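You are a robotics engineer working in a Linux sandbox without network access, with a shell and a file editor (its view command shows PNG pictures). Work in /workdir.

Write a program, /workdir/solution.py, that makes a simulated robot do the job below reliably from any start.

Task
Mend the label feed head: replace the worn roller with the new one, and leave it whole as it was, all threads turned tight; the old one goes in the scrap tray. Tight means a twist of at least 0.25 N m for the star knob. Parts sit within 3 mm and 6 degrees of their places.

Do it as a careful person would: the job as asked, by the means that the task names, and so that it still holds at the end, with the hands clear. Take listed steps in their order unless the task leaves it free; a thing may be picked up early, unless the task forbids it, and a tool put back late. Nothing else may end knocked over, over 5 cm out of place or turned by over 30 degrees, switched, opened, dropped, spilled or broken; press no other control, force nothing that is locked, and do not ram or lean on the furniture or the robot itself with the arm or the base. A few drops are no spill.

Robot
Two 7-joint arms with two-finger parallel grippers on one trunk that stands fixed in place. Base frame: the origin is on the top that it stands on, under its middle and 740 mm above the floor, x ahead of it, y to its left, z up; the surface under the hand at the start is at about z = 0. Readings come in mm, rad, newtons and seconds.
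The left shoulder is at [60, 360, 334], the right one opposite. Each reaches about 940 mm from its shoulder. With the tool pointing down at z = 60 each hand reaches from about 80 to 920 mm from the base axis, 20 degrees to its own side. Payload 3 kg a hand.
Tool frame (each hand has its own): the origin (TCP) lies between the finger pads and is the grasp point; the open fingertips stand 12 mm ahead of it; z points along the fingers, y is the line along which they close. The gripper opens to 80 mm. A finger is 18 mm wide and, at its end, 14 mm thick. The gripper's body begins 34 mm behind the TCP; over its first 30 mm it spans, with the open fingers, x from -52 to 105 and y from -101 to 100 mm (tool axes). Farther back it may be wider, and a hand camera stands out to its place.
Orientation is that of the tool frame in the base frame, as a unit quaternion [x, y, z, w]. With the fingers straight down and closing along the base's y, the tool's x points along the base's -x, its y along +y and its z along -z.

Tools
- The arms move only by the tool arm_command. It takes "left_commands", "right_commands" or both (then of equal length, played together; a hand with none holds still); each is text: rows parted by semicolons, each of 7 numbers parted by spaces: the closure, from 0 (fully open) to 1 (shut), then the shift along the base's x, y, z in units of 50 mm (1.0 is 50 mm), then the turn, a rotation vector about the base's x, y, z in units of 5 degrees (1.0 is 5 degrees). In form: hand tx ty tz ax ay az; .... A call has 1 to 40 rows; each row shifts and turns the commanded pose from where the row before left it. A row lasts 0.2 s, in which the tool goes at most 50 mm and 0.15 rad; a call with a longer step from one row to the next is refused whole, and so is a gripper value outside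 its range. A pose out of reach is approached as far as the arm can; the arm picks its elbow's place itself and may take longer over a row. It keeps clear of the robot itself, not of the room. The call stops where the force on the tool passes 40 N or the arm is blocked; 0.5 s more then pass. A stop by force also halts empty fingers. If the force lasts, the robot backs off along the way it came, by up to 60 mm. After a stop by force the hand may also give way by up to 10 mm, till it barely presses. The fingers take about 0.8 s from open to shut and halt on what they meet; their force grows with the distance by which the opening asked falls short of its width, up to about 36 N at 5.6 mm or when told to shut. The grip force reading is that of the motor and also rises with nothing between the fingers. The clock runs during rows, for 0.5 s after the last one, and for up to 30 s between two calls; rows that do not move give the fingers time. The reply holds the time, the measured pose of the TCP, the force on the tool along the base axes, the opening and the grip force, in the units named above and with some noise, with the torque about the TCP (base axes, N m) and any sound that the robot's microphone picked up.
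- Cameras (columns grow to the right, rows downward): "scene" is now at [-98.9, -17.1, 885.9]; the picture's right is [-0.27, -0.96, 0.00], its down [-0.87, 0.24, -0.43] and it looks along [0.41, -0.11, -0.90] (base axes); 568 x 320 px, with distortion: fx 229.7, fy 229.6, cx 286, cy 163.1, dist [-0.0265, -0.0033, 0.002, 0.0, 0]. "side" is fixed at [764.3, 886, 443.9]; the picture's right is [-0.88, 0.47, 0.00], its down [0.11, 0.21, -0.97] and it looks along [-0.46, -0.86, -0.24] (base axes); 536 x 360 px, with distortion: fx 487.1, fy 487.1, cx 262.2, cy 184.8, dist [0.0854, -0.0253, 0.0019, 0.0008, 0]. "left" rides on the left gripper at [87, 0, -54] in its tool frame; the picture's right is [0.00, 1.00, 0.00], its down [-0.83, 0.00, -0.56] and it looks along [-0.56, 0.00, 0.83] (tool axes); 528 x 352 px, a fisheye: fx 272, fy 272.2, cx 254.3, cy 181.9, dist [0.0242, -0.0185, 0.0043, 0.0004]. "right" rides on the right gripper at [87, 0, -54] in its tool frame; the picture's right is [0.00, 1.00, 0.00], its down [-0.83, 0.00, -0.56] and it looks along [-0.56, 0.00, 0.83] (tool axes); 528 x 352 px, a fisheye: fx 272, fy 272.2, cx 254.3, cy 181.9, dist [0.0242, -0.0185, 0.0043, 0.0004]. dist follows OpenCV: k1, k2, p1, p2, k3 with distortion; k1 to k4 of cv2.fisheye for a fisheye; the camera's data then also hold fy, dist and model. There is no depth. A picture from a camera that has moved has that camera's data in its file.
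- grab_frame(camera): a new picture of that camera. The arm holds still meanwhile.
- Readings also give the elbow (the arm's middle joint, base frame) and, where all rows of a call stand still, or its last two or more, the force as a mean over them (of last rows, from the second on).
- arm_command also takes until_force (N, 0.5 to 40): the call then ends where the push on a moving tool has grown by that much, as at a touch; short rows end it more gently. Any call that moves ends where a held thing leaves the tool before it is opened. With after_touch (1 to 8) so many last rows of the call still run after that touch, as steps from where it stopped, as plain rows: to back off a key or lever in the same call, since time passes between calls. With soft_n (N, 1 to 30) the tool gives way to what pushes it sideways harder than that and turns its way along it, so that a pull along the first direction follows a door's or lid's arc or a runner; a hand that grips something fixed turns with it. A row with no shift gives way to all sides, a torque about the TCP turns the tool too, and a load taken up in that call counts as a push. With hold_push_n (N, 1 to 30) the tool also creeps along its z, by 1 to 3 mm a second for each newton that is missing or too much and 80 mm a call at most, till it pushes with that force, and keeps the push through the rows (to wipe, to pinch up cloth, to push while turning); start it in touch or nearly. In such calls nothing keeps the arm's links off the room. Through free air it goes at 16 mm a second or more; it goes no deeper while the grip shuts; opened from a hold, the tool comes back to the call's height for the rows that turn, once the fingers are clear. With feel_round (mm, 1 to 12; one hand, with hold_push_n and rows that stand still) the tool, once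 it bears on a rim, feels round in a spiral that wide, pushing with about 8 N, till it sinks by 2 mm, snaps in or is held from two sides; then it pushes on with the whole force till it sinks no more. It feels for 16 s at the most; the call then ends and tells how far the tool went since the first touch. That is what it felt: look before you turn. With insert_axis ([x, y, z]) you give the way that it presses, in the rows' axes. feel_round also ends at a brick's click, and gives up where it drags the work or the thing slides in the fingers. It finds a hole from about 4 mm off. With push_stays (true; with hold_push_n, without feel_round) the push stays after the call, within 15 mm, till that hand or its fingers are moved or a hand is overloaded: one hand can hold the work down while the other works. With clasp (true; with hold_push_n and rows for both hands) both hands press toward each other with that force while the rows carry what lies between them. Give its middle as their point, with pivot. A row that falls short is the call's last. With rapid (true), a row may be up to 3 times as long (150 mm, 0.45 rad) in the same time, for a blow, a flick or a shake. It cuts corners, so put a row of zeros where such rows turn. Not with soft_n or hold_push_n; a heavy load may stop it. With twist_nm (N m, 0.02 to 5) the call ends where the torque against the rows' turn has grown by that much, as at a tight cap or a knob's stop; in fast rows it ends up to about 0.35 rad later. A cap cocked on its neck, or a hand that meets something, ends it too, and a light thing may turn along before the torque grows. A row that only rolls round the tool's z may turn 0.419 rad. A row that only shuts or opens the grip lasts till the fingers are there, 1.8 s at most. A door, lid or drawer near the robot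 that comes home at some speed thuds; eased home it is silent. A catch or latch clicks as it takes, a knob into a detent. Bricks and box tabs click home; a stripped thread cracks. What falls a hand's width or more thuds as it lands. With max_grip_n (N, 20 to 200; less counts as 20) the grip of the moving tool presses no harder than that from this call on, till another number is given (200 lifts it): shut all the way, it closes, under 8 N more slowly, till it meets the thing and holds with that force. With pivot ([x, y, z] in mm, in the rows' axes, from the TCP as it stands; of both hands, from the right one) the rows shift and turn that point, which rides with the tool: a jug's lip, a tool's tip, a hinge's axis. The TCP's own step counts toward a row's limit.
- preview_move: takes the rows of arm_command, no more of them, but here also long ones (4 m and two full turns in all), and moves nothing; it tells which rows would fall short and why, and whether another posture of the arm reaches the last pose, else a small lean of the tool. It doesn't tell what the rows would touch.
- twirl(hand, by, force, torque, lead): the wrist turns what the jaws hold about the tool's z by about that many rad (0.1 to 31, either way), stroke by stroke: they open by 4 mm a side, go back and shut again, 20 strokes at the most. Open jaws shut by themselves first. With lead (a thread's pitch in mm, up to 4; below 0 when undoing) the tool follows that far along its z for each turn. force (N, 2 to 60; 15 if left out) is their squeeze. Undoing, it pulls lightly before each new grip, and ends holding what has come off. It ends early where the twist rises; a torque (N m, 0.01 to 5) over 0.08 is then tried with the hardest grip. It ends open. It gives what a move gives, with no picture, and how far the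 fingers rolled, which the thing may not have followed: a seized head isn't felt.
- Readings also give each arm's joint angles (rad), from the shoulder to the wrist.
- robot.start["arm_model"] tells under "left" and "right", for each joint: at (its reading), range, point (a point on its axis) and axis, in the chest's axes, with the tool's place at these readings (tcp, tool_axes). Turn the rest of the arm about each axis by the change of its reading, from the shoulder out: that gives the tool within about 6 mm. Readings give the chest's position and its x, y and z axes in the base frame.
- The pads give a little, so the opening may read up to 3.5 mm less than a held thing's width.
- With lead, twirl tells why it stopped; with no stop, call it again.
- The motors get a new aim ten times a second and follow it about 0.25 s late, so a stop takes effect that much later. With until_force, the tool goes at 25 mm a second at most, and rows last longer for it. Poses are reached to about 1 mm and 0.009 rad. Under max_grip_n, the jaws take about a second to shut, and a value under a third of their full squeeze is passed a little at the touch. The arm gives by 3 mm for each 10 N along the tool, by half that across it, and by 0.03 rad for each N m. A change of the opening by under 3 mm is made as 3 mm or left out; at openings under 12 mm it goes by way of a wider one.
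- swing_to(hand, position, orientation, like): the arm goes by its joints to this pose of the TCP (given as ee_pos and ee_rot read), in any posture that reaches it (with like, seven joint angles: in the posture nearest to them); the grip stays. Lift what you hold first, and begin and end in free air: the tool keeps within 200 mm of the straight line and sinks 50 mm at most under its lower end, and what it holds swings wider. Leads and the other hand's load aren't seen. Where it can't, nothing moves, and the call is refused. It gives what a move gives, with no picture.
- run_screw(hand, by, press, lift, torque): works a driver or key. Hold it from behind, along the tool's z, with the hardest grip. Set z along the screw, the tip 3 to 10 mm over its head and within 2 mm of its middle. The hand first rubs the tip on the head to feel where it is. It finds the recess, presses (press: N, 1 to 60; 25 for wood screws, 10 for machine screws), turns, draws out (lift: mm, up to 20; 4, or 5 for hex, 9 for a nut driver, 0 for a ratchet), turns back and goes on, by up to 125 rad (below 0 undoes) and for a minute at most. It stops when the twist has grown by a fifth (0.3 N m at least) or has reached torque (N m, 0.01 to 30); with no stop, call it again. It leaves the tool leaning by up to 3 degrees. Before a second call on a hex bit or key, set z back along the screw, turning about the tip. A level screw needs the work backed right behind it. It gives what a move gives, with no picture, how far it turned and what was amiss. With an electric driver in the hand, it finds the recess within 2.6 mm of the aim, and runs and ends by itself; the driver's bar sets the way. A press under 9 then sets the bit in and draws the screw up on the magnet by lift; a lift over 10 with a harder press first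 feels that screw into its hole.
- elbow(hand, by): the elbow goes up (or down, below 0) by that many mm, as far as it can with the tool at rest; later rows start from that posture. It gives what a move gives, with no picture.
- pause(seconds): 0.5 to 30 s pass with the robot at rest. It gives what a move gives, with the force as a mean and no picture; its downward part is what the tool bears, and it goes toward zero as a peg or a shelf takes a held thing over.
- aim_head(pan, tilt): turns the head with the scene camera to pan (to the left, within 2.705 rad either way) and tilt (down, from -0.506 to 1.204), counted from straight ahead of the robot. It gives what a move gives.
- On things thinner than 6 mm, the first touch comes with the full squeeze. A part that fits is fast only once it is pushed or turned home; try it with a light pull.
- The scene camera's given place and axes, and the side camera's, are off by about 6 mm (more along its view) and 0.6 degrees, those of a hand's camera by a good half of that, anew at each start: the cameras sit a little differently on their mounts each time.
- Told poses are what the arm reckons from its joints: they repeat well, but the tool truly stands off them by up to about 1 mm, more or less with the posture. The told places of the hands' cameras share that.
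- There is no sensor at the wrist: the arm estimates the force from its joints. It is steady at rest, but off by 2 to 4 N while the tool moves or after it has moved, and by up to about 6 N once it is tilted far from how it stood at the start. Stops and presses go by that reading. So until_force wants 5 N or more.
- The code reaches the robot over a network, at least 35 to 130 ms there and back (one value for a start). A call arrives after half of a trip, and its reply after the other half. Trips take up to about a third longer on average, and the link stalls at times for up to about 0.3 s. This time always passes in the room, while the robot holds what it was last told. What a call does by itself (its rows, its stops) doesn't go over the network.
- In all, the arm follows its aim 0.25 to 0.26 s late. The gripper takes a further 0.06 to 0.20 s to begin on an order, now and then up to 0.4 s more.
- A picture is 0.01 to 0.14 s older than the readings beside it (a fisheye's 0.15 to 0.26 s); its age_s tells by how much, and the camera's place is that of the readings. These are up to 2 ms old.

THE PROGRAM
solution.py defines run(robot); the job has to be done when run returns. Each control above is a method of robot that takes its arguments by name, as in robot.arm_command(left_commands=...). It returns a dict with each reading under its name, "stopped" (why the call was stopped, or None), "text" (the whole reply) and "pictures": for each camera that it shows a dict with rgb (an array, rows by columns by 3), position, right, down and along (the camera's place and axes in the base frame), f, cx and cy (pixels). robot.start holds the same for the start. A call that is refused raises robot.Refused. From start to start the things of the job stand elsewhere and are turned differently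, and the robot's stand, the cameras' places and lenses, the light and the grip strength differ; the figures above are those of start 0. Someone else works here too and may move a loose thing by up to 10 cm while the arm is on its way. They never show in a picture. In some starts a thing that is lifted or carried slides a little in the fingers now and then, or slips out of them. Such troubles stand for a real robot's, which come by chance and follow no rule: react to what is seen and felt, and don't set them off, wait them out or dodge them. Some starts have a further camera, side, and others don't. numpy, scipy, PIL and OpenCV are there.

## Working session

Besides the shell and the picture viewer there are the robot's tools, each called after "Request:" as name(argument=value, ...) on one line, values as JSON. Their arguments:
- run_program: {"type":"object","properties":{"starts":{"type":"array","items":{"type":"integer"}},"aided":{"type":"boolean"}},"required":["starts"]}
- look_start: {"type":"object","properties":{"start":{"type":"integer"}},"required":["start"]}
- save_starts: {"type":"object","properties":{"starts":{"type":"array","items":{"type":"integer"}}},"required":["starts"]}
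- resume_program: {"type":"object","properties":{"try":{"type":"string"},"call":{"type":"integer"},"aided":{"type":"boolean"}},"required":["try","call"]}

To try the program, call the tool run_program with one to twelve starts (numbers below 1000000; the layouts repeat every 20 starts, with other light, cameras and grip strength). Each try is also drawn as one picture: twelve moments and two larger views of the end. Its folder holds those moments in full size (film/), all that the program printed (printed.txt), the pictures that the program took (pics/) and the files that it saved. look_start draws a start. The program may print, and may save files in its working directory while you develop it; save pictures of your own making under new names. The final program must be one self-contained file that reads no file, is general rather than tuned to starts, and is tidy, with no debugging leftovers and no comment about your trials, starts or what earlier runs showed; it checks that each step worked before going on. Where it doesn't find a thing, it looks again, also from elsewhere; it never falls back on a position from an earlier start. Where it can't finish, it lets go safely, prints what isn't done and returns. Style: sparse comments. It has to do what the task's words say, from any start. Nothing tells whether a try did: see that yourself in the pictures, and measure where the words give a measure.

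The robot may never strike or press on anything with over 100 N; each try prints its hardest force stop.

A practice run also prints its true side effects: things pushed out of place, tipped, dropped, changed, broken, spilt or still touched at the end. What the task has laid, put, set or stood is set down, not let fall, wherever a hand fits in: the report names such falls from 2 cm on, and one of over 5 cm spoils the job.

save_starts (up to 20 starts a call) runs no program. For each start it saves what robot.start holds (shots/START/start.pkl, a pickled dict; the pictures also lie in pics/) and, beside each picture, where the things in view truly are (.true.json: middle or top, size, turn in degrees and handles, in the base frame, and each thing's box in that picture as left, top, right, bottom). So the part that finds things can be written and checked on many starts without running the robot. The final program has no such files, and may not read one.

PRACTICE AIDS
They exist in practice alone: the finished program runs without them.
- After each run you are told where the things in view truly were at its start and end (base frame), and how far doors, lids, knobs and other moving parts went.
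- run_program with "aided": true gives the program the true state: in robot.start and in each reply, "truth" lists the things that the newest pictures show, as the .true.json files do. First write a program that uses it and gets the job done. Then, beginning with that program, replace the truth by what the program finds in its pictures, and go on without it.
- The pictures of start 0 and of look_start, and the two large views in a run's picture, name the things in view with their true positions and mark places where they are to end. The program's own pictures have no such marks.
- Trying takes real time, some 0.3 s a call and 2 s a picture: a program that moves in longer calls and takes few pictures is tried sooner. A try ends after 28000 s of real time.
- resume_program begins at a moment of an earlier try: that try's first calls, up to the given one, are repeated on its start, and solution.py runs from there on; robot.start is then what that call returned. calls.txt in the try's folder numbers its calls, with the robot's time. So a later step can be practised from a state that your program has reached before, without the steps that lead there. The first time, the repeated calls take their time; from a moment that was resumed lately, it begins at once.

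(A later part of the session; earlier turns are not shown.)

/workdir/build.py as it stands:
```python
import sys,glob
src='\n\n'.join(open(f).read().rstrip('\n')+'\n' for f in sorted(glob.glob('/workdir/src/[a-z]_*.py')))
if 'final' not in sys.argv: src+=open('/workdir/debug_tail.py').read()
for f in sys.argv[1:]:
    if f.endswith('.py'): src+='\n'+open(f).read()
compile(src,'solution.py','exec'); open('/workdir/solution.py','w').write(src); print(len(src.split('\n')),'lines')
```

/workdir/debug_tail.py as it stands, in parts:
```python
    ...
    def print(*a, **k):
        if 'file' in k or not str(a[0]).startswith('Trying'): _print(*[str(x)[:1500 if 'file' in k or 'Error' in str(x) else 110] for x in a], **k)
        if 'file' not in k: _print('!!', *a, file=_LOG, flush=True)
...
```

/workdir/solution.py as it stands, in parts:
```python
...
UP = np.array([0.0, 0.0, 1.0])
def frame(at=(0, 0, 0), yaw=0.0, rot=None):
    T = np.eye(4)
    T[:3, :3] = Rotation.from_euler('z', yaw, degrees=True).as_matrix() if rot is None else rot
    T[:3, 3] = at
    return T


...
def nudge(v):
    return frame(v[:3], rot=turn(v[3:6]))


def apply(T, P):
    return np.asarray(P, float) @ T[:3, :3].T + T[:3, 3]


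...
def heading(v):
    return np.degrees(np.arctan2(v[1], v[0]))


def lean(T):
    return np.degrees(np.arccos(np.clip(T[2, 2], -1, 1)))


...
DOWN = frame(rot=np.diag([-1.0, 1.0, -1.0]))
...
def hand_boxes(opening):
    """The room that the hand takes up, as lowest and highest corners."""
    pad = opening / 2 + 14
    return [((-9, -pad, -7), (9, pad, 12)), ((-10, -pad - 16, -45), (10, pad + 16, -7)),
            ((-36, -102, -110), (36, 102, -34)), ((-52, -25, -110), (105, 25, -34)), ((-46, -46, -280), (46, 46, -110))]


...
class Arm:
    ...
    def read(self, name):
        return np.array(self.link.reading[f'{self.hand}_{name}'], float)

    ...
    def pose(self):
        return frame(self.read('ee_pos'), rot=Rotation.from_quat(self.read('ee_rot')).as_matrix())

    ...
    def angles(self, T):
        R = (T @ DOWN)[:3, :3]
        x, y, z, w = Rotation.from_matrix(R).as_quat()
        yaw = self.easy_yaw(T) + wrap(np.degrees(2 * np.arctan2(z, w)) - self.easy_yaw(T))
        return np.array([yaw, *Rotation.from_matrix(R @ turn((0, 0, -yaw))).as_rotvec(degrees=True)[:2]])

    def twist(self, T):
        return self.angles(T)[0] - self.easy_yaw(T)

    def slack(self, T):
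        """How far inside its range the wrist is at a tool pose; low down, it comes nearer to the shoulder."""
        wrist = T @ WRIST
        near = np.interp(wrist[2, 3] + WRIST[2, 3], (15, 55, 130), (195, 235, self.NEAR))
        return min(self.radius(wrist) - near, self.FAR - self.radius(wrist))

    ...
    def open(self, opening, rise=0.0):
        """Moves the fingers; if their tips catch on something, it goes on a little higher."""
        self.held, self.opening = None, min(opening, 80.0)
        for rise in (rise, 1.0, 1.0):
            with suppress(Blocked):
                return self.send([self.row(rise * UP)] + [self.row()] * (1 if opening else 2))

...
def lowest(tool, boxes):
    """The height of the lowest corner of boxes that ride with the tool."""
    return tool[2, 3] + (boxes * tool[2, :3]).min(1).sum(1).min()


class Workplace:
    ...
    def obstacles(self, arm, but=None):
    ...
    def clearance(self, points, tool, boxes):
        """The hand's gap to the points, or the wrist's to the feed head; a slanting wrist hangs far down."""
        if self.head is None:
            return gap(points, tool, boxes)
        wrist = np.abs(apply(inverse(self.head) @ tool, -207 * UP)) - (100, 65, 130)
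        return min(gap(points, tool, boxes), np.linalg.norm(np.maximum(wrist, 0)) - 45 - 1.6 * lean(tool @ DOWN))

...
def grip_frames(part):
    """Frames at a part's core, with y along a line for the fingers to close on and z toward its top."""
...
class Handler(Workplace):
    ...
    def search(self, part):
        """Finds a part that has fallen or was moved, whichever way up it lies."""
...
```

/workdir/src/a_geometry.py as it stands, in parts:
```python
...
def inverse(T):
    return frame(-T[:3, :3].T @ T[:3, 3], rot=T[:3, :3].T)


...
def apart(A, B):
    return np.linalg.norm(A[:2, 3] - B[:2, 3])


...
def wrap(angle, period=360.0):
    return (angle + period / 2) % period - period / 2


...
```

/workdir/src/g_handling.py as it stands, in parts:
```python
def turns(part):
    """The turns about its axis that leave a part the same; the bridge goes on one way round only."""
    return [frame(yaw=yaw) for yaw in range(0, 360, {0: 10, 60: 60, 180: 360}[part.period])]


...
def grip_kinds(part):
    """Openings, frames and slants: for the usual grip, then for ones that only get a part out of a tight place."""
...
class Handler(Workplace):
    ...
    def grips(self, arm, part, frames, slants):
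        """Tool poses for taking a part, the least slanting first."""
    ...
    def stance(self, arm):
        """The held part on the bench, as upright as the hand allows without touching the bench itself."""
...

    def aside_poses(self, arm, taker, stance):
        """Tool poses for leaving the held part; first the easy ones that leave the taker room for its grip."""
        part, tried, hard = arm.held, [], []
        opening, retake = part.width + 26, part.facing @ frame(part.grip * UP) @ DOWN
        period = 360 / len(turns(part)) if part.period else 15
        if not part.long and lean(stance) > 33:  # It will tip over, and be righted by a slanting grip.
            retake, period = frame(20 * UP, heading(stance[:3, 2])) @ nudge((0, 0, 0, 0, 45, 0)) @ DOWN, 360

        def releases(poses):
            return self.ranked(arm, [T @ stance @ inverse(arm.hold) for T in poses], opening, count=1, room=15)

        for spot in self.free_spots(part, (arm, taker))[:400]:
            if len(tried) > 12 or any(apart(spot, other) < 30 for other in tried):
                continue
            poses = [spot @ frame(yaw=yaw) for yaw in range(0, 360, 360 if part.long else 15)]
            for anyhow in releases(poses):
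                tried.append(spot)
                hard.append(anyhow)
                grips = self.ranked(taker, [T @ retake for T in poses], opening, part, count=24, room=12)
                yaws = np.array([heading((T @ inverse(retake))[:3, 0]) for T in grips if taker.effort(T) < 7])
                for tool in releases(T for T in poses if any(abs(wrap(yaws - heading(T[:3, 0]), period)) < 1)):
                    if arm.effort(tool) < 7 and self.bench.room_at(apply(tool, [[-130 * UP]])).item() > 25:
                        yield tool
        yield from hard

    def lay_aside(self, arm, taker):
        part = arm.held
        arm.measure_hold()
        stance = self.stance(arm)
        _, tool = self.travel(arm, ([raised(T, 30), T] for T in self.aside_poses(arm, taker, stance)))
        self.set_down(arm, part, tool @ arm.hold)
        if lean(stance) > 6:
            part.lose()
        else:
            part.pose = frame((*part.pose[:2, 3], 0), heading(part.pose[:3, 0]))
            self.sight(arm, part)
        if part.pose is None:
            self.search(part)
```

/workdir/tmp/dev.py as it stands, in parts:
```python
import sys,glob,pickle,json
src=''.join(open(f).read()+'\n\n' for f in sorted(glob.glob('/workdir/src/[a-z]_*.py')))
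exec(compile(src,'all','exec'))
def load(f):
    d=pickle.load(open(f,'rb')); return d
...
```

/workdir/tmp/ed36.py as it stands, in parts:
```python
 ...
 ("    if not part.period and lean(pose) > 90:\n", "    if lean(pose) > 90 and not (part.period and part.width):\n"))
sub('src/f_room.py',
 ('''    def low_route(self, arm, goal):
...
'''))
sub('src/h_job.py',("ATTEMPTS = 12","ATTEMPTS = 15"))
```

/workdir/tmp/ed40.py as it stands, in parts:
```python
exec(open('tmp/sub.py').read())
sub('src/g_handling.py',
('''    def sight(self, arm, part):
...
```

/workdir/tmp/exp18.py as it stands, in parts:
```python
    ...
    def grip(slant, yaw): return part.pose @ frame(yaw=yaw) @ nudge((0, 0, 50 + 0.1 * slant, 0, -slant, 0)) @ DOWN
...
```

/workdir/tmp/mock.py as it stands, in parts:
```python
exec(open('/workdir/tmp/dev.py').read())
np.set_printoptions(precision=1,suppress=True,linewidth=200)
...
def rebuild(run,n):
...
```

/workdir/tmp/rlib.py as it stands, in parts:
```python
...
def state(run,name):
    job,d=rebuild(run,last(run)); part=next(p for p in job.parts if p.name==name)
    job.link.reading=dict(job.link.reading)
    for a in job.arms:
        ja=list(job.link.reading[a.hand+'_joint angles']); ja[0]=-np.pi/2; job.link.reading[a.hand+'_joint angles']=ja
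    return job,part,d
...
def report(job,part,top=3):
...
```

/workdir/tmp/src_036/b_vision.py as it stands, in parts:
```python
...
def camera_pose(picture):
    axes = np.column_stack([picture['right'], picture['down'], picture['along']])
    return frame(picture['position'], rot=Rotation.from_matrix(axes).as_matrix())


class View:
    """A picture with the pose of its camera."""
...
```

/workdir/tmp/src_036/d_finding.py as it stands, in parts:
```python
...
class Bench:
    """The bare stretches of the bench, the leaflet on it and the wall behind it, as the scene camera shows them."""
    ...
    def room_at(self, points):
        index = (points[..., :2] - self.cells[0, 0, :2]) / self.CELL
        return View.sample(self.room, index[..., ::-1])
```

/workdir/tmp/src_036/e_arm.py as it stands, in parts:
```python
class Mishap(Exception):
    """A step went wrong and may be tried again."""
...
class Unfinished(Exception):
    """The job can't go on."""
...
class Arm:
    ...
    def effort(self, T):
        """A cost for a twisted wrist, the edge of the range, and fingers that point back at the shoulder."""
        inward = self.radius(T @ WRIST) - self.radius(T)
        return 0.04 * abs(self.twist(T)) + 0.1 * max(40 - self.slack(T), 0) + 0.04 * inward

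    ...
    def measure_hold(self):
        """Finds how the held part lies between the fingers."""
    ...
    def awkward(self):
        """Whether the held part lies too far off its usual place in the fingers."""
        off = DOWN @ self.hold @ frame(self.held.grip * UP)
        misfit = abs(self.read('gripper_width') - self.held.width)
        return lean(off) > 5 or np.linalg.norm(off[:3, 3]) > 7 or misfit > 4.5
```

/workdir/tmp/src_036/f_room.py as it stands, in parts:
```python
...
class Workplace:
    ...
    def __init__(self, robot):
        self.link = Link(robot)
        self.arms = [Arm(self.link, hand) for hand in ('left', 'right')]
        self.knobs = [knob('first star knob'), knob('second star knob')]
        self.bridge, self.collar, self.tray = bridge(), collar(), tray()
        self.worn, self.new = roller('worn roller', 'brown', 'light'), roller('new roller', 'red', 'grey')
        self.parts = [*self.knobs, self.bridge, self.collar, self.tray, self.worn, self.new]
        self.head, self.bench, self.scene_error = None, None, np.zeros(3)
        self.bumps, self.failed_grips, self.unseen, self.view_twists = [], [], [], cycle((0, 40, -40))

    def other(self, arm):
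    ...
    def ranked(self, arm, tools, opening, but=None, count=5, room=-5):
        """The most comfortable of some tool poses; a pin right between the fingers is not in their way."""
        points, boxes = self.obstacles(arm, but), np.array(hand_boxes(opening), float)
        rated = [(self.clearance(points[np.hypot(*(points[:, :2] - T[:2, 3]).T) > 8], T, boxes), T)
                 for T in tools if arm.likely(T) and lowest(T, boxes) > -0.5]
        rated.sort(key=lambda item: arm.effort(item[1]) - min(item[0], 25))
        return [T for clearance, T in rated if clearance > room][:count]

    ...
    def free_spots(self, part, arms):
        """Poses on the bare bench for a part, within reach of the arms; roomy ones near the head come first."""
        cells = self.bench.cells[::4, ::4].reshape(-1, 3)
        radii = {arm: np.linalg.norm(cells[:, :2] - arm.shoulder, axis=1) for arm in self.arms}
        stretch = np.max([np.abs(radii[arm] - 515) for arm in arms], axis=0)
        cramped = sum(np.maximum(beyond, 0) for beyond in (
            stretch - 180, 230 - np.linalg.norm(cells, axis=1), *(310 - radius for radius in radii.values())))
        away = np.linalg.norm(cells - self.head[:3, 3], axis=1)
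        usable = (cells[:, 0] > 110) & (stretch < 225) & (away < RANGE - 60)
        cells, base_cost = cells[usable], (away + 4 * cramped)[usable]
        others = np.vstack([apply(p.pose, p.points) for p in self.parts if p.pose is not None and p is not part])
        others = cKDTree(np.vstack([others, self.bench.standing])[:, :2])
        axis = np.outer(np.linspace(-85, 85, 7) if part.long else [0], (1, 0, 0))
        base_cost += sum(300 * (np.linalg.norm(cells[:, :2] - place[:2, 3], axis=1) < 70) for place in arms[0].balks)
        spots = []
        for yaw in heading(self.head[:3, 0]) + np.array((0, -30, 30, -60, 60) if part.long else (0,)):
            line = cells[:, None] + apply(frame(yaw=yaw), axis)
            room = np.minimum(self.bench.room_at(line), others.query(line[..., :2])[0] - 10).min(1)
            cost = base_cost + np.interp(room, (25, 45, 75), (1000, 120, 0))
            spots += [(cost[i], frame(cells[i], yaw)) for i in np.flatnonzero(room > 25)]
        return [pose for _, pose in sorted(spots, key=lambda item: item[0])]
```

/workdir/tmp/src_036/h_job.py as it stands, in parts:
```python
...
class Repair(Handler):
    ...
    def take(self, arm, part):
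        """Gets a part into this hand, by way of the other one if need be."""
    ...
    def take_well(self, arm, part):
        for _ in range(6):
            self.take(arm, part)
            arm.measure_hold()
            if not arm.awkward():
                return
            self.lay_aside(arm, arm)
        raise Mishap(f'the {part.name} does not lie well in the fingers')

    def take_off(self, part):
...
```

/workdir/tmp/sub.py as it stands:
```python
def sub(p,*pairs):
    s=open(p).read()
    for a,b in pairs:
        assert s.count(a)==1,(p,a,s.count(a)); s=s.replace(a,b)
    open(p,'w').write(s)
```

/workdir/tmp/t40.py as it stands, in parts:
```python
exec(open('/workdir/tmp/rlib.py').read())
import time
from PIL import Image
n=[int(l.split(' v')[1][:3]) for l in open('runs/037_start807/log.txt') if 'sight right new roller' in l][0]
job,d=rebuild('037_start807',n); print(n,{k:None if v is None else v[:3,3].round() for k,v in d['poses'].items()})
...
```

```bash
cd /workdir && python build.py final; grep -v "t=.*arm_c\|preview fails\|swing\|pause\|travel" runs/040_start807/log.txt | cut -c1-200 | head -50
```

```text
1660 lines
      t=818.4 aim_h l n=1 {'pan': 0.0, 'tilt': 1.1} p=[60.0, 849.6, 419.5] w=79.9 F=[-0.6, -0.8, -0.6] Mz=-0.07 
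  > put_back new roller t=818.4
  > put_on new roller t=818.4
  > search new roller t=818.4
    locate new roller v005 near [318.7 256.9  14. ] -> [330.9 232.1  18.3] y23.9 l89.7 | true [319.0, 258.0, 19.0] y-156.0 l90 err [ 0.6 -0.4 -0.5] q (0.14, 0.99, 22)
  > pick right new roller t=847.9
    sight right new roller v006 True [330.2 231.5  19.9] y24.0 l89.7 | true [319.0, 258.0, 19.0] y-156.0 l90 err [-0.2 -0.9  1.1] q [0.86]
    measure_hold  v007 None hold [ 0.4 22.  -7.3] y0.2 l89.8 at [330.6 231.4  60.9] y24.0 l89.7 | true [319.0, 257.0, 61.0] y-155.0 l90 err [0.1 0.  0.1] q [1.0]
  > lay_aside right right t=865.5
    measure_hold  v008 None hold [ 0.5 22.  -7.3] y0.2 l89.8 at [330.6 231.4  60.9] y24.0 l89.8 | true [319.0, 257.0, 61.0] y-155.0 l90 err [0.2 0.  0. ] q [0.98]
    stance right v008 [  0. -28.  20.] y-0.0 l89.8
  > set_down right new roller  t=873.9
    measure_hold  v009 None hold [ 0.4 22.  -7.3] y0.2 l89.8 at [420.6 160.6  49.7] y-45.0 l89.6 | true [440.0, 181.0, 50.0] y135.0 l90 err [ 0.3 -0.6 -0.1] q [1.0]
  > search new roller t=879.3
    locate new roller v013 near [440.5 180.3  15.8] -> [460.3 200.3  18.1] y134.5 l89.5 | true [440.0, 181.0, 19.0] y135.0 l90 err [ 0.6 -0.5 -0.6] q (0.9, 0.93, 10)
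  > pick right new roller t=899.4
    sight right new roller v014 True [459.4 200.6  19.9] y134.1 l89.5 | true [440.0, 181.0, 19.0] y135.0 l90 err [-0.6 -0.   1.2] q [0.98]
    measure_hold  v015 None hold [  0.9 -22.1  -7.4] y179.7 l89.8 at [459.9 199.7  60.6] y134.3 l89.7 | true [440.0, 180.0, 61.0] y135.0 l90 err [-0.   0.  -0.3] q [1.0]
  > lay_aside right right t=917.5
    measure_hold  v016 None hold [  0.9 -22.1  -7.4] y179.8 l89.8 at [459.9 199.7  60.6] y134.3 l89.8 | true [440.0, 180.0, 61.0] y135.0 l90 err [-0.  -0.  -0.3] q [1.0]
    stance right v016 [  0.1 -28.   20. ] y0.0 l89.8
  > set_down right new roller  t=924.7
    measure_hold  v017 None hold [  0.9 -22.1  -7.5] y179.8 l89.9 at [459.4 199.6  49.8] y135.0 l89.8 | true [440.0, 180.0, 50.0] y135.0 l90 err [-0.4 -0.2 -0.2] q [1.0]
  > search new roller t=930.1
    locate new roller v021 near [440.9 180.8  14.7] -> [460.5 200.7  18.4] y-44.6 l90.0 | true [440.0, 181.0, 19.0] y135.0 l90 err [ 0.8 -0.2 -0.6] q (0.85, 0.86, 10)
  > pick right new roller t=949.0
    sight right new roller v022 True [459.5 201.1  19.9] y-44.3 l90.0 | true [440.0, 181.0, 19.0] y135.0 l90 err [-0.1  0.   0.9] q [0.93]
    measure_hold  v023 None hold [  0.9 -22.1  -7. ] y-0.2 l89.9 at [459.5 200.1  61. ] y-44.4 l90.1 | true [440.0, 181.0, 61.0] y135.0 l90 err [-0.1 -0.9 -0.1] q [1.0]
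  > lay_aside right right t=966.6
    measure_hold  v024 None hold [  1.  -22.1  -7. ] y-0.2 l89.9 at [459.5 200.1  60.9] y-44.5 l90.1 | true [440.0, 181.0, 61.0] y135.0 l90 err [-0.1 -1.  -0.1] q [1.0]
    stance right v024 [ 0. 28. 20.] y0.0 l89.9
  > set_down right new roller  t=974.6
    measure_hold  v025 None hold [  1.  -22.1  -7. ] y-0.2 l89.9 at [459.8 200.   50.2] y-44.9 l90.0 | true [440.0, 180.0, 50.0] y134.0 l90 err [0.1 0.2 0.2] q [1.0]
  > search new roller t=980.2
    locate new roller v029 near [440.  180.8  15.8] -> [419.4 160.9  18.3] y-44.5 l88.9 | true [439.0, 181.0, 19.0] y134.0 l90 err [ 0.4 -0.6 -0.2] q (0.86, 0.87, 10)
  > pick right new roller t=1000.5
    sight right new roller v030 True [418.9 161.4  19.9] y-43.6 l88.9 | true [439.0, 181.0, 19.0] y134.0 l90 err [-0.4  0.3  1.5] q [0.8]
    measure_hold  v031 None hold [ 1.6 22.  -7.5] y0.5 l89.5 at [419.9 160.2  60.8] y-44.3 l89.6 | true [439.0, 180.0, 61.0] y134.0 l90 err [ 0.6  0.1 -0. ] q [1.0]
  > lay_aside right right t=1018.5
    measure_hold  v032 None hold [ 1.6 22.  -7.6] y0.4 l89.6 at [419.9 160.2  60.8] y-44.5 l89.7 | true [439.0, 180.0, 61.0] y134.0 l90 err [ 0.6  0.1 -0. ] q [1.0]
    stance right v032 [ -0.2 -28.   20. ] y-0.0 l89.6
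  > set_down right new roller  t=1026.7
    measure_hold  v033 None hold [ 1.5 22.  -7.6] y0.4 l89.6 at [419.4 160.7  49.9] y-44.9 l89.5 | true [439.0, 181.0, 50.0] y134.0 l90 err [ 0.3 -0.6  0.2] q [1.0]
  > search new roller t=1032.8
    locate new roller v037 near [441.3 180.3  15.6] -> [461.6 200.   18.1] y133.2 l89.3 | true [441.0, 181.0, 19.0] y134.0 l90 err [ 0.4 -0.4 -0.6] q (0.9, 0.93, 10)
  > pick right new roller t=1052.7
    sight right new roller v038 True [460.8 200.3  19.9] y132.6 l89.3 | true [441.0, 181.0, 19.0] y134.0 l90 err [-0.6  0.2  1.2] q [0.94]
    measure_hold  v039 None hold [  1.6 -22.1  -6.9] y179.9 l89.5 at [461.8 199.4  60.9] y132.6 l89.3 | true [441.0, 180.0, 61.0] y134.0 l90 err [0.3 0.3 0.2] q [0.98]
  > lay_aside right right t=1071.4
    measure_hold  v040 None hold [  1.6 -22.1  -6.9] y179.9 l89.5 at [461.8 199.4  60.9] y132.6 l89.3 | true [441.0, 180.0, 61.0] y134.0 l90 err [0.3 0.2 0.2] q [0.98]
```

```bash
cd /workdir && cp tmp/solution_036.py solution.py; a=$(grep -n "pick right new roller t=899.4" runs/040_start807/log.txt | cut -d: -f1); sed -n "$a,+14p" runs/040_start807/log.txt | cut -c1-240; grep "locate new" runs/040_start807/log.txt | awk '{print $6,$7}' | tr -d '[' | awk '{printf "%d,%d\n",$1/20,$2/20}' | uniq -c | head -8; cat > tmp/t41.py <<'EOF'
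exec(open('/workdir/tmp/rlib.py').read())
d=load('runs/040_start807/v014.pkl')
job,_=rebuild('037_start807',24); job.link.reading=dict(d['read'])
for p in job.parts: p.pose=d['poses'][p.name]
part=job.new; print(apply(part.pose,part.middle),heading(part.pose[:3,2]),job.bench.back)
for a in job.arms:
    ja=list(job.link.reading[a.hand+'_joint angles']); ja[0]=-np.pi/2; job.link.reading[a.hand+'_joint angles']=ja
report(job,part,4)
a=job.arms[1]; a.opening=53.4
for T in grip_frames(part):
  for way in (45,-45,60,-60):
    tool=T@nudge((0,0,0,0,way,0))@frame((part.grip-part.core)*UP)@DOWN
    boxes=np.array(hand_boxes(53.4),float)
    print(way,a.angles(tool).round(),'twist %.0f slack %.0f lean %.0f low %.1f clr %.1f'%(a.twist(tool),a.slack(tool),lean(tool@DOWN),lowest(tool,boxes),job.clearance(job.obstacles(a,part),tool,boxes)))
EOF
python tmp/t41.py
```

```text
  > pick right new roller t=899.4
      t=901.8 arm_c r n=2  p=[436.7, 179.8, 157.8] w=64.9 F=[-3.4, -0.8, 1.5] Mz=0.04 
      t=902.9 arm_c r n=2  p=[436.7, 179.8, 157.8] w=53.0 F=[-3.5, -0.9, 1.5] Mz=0.04 
      t=904.3 arm_c r n=2  p=[436.7, 179.9, 157.8] w=46.9 F=[-3.5, -0.9, 1.5] Mz=0.05 
      t=906.0 arm_c r n=2  p=[436.7, 179.9, 157.7] w=70.0 F=[-3.3, -1.0, 1.4] Mz=0.05 
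      t=910.0 arm_c r n=16  p=[441.0, 181.1, 68.7] w=70.0 F=[-3.4, -1.3, 1.3] Mz=0.09 
    travel right  v013 -> [440.6 180.5  68.4] yaw [-44.9   0.    0. ] twist -145
    sight right new roller v014 True [459.4 200.6  19.9] y134.1 l89.5 | true [440.0, 181.0, 19.0] y135.0 l90 err [-0.6 -0.   1.2] q [0.98]
      t=911.3 arm_c r n=3 {'until_force': 10} p=[439.3, 181.0, 63.5] w=70.0 F=[-3.1, -1.7, 2.9] Mz=0.17 
      t=914.2 arm_c r n=12 {'until_force': 10} p=[439.3, 180.9, 26.8] w=70.0 F=[-2.7, -2.8, 2.6] Mz=0.11 
      t=915.8 arm_c r n=3  p=[439.4, 180.9, 26.9] w=56.1 F=[-2.8, -2.7, 3.1] Mz=0.11 
      t=917.5 arm_c r n=6  p=[439.4, 180.7, 68.2] w=56.1 F=[-3.0, -1.9, -0.7] Mz=-0.22 
    measure_hold  v015 None hold [  0.9 -22.1  -7.4] y179.7 l89.8 at [459.9 199.7  60.6] y134.3 l89.7 | true [440.0, 180.0, 61.0] y135.0 l90 err [-0.   0.  -0.3] q [1.0]
  > lay_aside right right t=917.5
    measure_hold  v016 None hold [  0.9 -22.1  -7.4] y179.8 l89.8 at [459.9 199.7  60.6] y134.3 l89.8 | true [440.0, 180.0, 61.0] y135.0 l90 err [-0.  -0.  -0.3] q [1.0]
      1 15,12
      4 22,9
      1 22,8
      2 22,9
      1 21,9
      2 22,9
      1 22,8
      2 22,9
[440.6 180.5  20.2] -134.9449203140238 795.0
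   left 1 [(-6.6, -73.8, 2, [-135, 31, -31]), (-7.9, -7.9, 2, [45, -32, 32]), (-8.0, -16.4, 2, [-135, 21, -21]), (-12.4, -16.4, 3, [45, 21, -21])]
   left 2 [(-6.5, -6.5, 2, [45, -32, 32]), (-6.6, -70.8, 2, [-135, 31, -31]), (-9.5, -13.4, 2, [-135, 21, -21]), (-9.8, -13.4, 3, [45, 21, -21])]
   left 3 [(9.2, 9.2, 3, [-45, -11, -11]), (1.0, 1.0, 3, [-45, 0, 0]), (-10.2, -10.2, 3, [-45, -21, -21]), (-12.6, -12.6, 3, [-45, 11, 11])]
   left 4 [(10.5, 10.5, 3, [-180, 0, -15]), (9.3, 9.3, 3, [-30, -8, -13]), (9.2, 9.2, 3, [-45, -11, -11]), (8.3, 8.3, 1, [-90, -30, 0])]
   right 1 [(-6.6, -73.8, 2, [225, 31, -31]), (-8.0, -16.4, 2, [225, 21, -21]), (-12.4, -16.4, 3, [45, 21, -21]), (-14.7, -14.7, 2, [225, 10, -10])]
   right 2 [(-6.6, -70.8, 2, [225, 31, -31]), (-9.5, -13.4, 2, [225, 21, -21]), (-9.8, -13.4, 3, [45, 21, -21]), (-15.4, -15.4, 2, [225, 10, -10])]
   right 3 [(9.2, 9.2, 3, [-45, -11, -11]), (1.0, 1.0, 3, [-45, 0, 0]), (-0.9, -0.9, 2, [135, -32, -32]), (-2.0, -2.0, 3, [135, -21, -21])]
   right 4 [(10.5, 10.5, 3, [180, 0, -15]), (9.3, 9.3, 3, [-30, -8, -13]), (9.2, 9.2, 3, [-45, -11, -11]), (8.3, 8.3, 1, [90, -30, 0])]
45 [ 45.  31. -31.] twist -55 slack 268 lean 44 low -24.7 clr -73.8
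-45 [ 45.  95. -95.] twist -55 slack 265 lean 134 low -212.8 clr -260.2
60 [ 45.  21. -21.] twist -55 slack 273 lean 29 low 3.5 clr -16.4
-60 [  45.  106. -106.] twist -55 slack 277 lean 149 low -249.4 clr -251.0
45 [225.  95. -95.] twist 125 slack 265 lean 134 low -212.8 clr -260.2
-45 [225.  31. -31.] twist 125 slack 268 lean 44 low 9.8 clr -73.8
60 [ 225.  106. -106.] twist 125 slack 277 lean 149 low -249.4 clr -251.0
-60 [225.  21. -21.] twist 125 slack 273 lean 29 low 10.7 clr -16.4
45 [225. -32.  32.] twist 125 slack -75 lean 46 low -26.8 clr -7.9
-45 [225. -96.  96.] twist 125 slack -71 lean 136 low -216.2 clr -23.5
60 [225. -22.  22.] twist 125 slack -20 lean 31 low 1.2 clr -14.4
-60 [ 225. -107.  106.] twist 125 slack -16 lean 151 low -251.5 clr -88.4
45 [ 45. -96.  96.] twist -55 slack -71 lean 136 low -216.2 clr -23.5
-45 [ 45. -32.  32.] twist -55 slack -75 lean 46 low 9.4 clr -7.9
60 [  45. -107.  106.] twist -55 slack -16 lean 151 low -251.5 clr -88.4
-60 [ 45. -22.  22.] twist -55 slack -20 lean 31 low 10.3 clr -14.4
```

```bash
cd /workdir && cat > tmp/t42.py <<'EOF'
exec(open('/workdir/tmp/rlib.py').read())
import time
d=load('runs/040_start807/v016.pkl')
job,_=rebuild('037_start807',24); job.link.reading=dict(d['read'])
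s=load('runs/040_start807/v001.pkl'); job.bench=Bench(View(s['pic'],camera_pose(s['pic'])),job.head)
for p in job.parts: p.pose=d['poses'][p.name]
part=job.new; a=job.arms[1]; a.held=part; a.hold=d['hold']; a.opening=0
st=job.stance(a)
sp=job.free_spots(part,(a,a)); print(len(sp),[tuple(T[:2,3].astype(int).tolist()) for T in sp[:400:12]])
def show(n):
    t=time.time()
    for i,T in zip(range(n),job.aside_poses(a,a,st)):
        pose=T@a.hold; old=part.pose; part.pose=pose; a.held=None; a.opening=53.4
        k=list(grip_kinds(part))[1]; g=next(job.grips(a,part,k[1],k[2]),None)
        print('  ',apply(pose,part.middle).round(),round(heading(pose[:3,2])),'righting grip:',None if g is None else a.angles(g).round(),'%.1fs'%(time.time()-t))
        part.pose=old; a.held=part; a.opening=0
show(6)
EOF
python tmp/t42.py
```

```text
192 [(440, 180), (560, -420), (480, -400), (220, 240), (560, -500), (120, 160), (120, 140), (200, 280), (420, 60), (420, 160), (160, 20), (180, 140), (240, -120), (620, -380), (640, -400), (580, -360)]
   [440. 180.  20.] -135 righting grip: None 4.8s
   [ 480. -380.   20.] -15 righting grip: None 5.0s
   [ 540. -400.   20.] -30 righting grip: None 5.3s
   [ 440. -380.   20.] -15 righting grip: None 5.5s
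   [ 560. -440.   20.] -135 righting grip: [ 45.  21. -21.] 5.5s
   [180. 180.  20.] -105 righting grip: [ 75. -29.   8.] 5.6s
```

```bash
cd /workdir && cat > tmp/ed42.py <<'EOF'
exec(open('tmp/sub.py').read())
s=open('src/g_handling.py').read()
a=s.index('    def aside_poses'); b=s.index('    def lay_aside')
new='''    def aside_poses(self, arm, taker, stance):
        """Tool poses for leaving the held part; first the easy ones that leave the taker room for its grip."""
        part, tried, fair, hard = arm.held, [], [], []
        opening, tips_over = part.width + 26, not part.long and lean(stance) > 33

        def releases(poses):
            return self.ranked(arm, [T @ stance @ inverse(arm.hold) for T in poses], opening, count=1, room=15)

        def with_grip(poses, slant, room, effort):
            retake, period = part.facing @ frame(part.grip * UP) @ DOWN, 360 / len(turns(part)) if part.period else 15
            if tips_over:  # It will have to be righted by a slanting grip.
                retake = frame(20 * UP, heading(stance[:3, 2])) @ nudge((0, 0, 0, 0, slant, 0)) @ DOWN
                period = 360 if part.period else 180
            grips = self.ranked(taker, [T @ retake for T in poses], opening, part, count=24, room=room)
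            yaws = np.array([heading((T @ inverse(retake))[:3, 0]) for T in grips if taker.effort(T) < effort])
            return [T for T in poses if any(abs(wrap(yaws - heading(T[:3, 0]), period)) < 1)]

        for spot in self.free_spots(part, (arm, taker))[:400]:
            if len(tried) > 20 or any(apart(spot, other) < 30 for other in tried):
                continue
            poses = [spot @ frame(yaw=yaw) for yaw in range(0, 360, 360 if part.long else 15)]
            for anyhow in releases(poses):
                tried.append(spot)
                hard.append(anyhow)
                for tool in releases(with_grip(poses, 45, 12, 7)):
                    if arm.effort(tool) < 7 and self.bench.room_at(apply(tool, [[-130 * UP]])).item() > 25:
                        yield tool
                fair += releases(with_grip(poses, 35, 8, 12))
        yield from fair + hard

'''
open('src/g_handling.py','w').write(s[:a]+new+s[b:])
sub('src/h_job.py',
('''        for _ in range(6):
            self.take(arm, part)
            arm.measure_hold()
            if not arm.awkward():
                return
            self.lay_aside(arm, arm)
        raise Mishap(f'the {part.name} does not lie well in the fingers')
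''','''        for _ in range(12):
            self.take(arm, part)
            arm.measure_hold()
            if not arm.awkward():
                return
            self.poor_spots.append(part.pose)
            self.lay_aside(arm, arm)
        raise Unfinished(f'the {part.name} does not lie well in the fingers')
'''))
sub('src/f_room.py',
("        self.bumps, self.failed_grips, self.unseen, self.view_twists = [], [], [], cycle((0, 40, -40))\n",
 "        self.bumps, self.failed_grips, self.unseen, self.poor_spots = [], [], [], []\n        self.view_twists = cycle((0, 40, -40))\n"),
("        base_cost += sum(300 * (np.linalg.norm(cells[:, :2] - place[:2, 3], axis=1) < 70) for place in arms[0].balks)\n",
 "        for place in arms[0].balks + self.poor_spots:\n            base_cost += 300 * (np.linalg.norm(cells[:, :2] - place[:2, 3], axis=1) < 70)\n"))
EOF
python tmp/ed42.py && python tmp/t42.py
```

```text
192 [(440, 180), (560, -420), (480, -400), (220, 240), (560, -500), (120, 160), (120, 140), (200, 280), (420, 60), (420, 160), (160, 20), (180, 140), (240, -120), (620, -380), (640, -400), (580, -360)]
   [ 440. -380.   20.] -45 righting grip: [-45.  32.  32.] 12.9s
   [220. 240.  20.] 60 righting grip: [ 60. -26.  15.] 13.0s
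   [140. 180.  20.] 30 righting grip: [210.  15. -26.] 13.1s
   [ 420. -540.   20.] 165 righting grip: [165. -11. -43.] 13.2s
   [240. 280.  20.] 30 righting grip: [ 30. -15.  26.] 13.3s
   [120. 140.  20.] 75 righting grip: [ 75. -29.   8.] 13.4s
```

```bash
cd /workdir && cat > tmp/t43.py <<'EOF'
exec(open('/workdir/tmp/rlib.py').read())
for run in ('037_start807','037_start840'):
    L=open(f'runs/{run}/log.txt').read().split('\n')
    for i,l in enumerate(L):
        if l.startswith('    stance'):
            n=int(re.search(r'v(\d+)',l)[1]); job,d=rebuild(run,n); job.link.reading=dict(d['read'])
            a=job.arms[d['hand']=='right']; part=next(p for p in job.parts if p.name==d['held']); a.held=part; a.hold=d['hold']; a.opening=0
            T=next(job.aside_poses(a,a,job.stance(a)))
            print(run,part.name,T[:3,3].round(),a.angles(T).round(),'| was',next(x for x in L[i:] if 'travel' in x)[24:80])
EOF
python tmp/t43.py; python build.py final && awk 'length>120' solution.py; python - <<'EOF'
import re,ast
s=open('/workdir/solution.py').read()
t=ast.parse(s); names=set()
for n in ast.walk(t):
    if isinstance(n,(ast.FunctionDef,ast.ClassDef)): names.add(n.name)
for n in t.body:
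    if isinstance(n,(ast.Import,ast.ImportFrom)):
        for a in n.names: names.add(a.asname or a.name)
print([n for n in names if len(re.findall(r'\b'+n+r'\b',s))<2],[w for w in ('truth','pickle','_log','debug','harness') if w in s])
EOF
cp solution.py tmp/solution_041.py; mkdir -p tmp/src_041; cp src/*.py tmp/src_041/
```

```text
037_start807 first star knob [320. 260.  19.] [30.  0.  0.] | was > [321.8 261.5  48.4] yaw [28.8  0.  -0. ] twist -83
037_start807 second star knob [180.  80.  20.] [-0.  0. -0.] | was > [160.3  59.9  50.7] yaw [165.4  -0.3  -1. ] twist 44
037_start807 bridge [ 400. -440.   15.] [150.   0.   0.] | was > [ 400.4 -440.3   45.6] yaw [150.1   0.   -0. ] twist 1
037_start807 collar [180. -40.  14.] [160.   0.   0.] | was > [180.7 -40.3  44. ] yaw [160.   0.  -0.] twist 46
037_start807 new roller [178. 140.  49.] [ 15.   4. -15.] | was > [178.  139.7  79.5] yaw [ 14.8   3.8 -14.5] twist -107
037_start840 first star knob [400. -40.  20.] [ 0. -0. -0.] | was  [400.1 -40.   50.2] yaw [ 0.3 -0.  -0. ] twist 95
037_start840 second star knob [500. 260.  20.] [-60.  -0.   0.] | was  [440.  159.9  50.1] yaw [-14.4  -0.2  -1. ] twist 58
037_start840 bridge [480. 320.  15.] [-30.   0.   0.] | was  [479.6 320.3  44.6] yaw [-30.1   0.    0. ] twist 20
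037_start840 collar [320. 180.  14.] [-95.   0.   0.] | was  [320.  180.5  44.3] yaw [-94.6  -1.    0.1] twist -15
1668 lines
[] []
```

```bash
cd /workdir && sed "s#/workdir/src/#/workdir/tmp/src_036/#" tmp/dev.py > tmp/dev036.py && sed "s#tmp/dev.py#tmp/dev036.py#" tmp/mock.py > tmp/mock036.py && sed "1s#.*#exec(open('/workdir/tmp/mock036.py').read()); import re#" tmp/t43.py | python - | grep second; cmp solution.py tmp/solution_041.py && echo same
```

```text
037_start807 second star knob [180.  80.  20.] [-0.  0. -0.] | was > [160.3  59.9  50.7] yaw [165.4  -0.3  -1. ] twist 44
037_start840 second star knob [500. 260.  20.] [-60.  -0.   0.] | was  [440.  159.9  50.1] yaw [-14.4  -0.2  -1. ] twist 58
same
```

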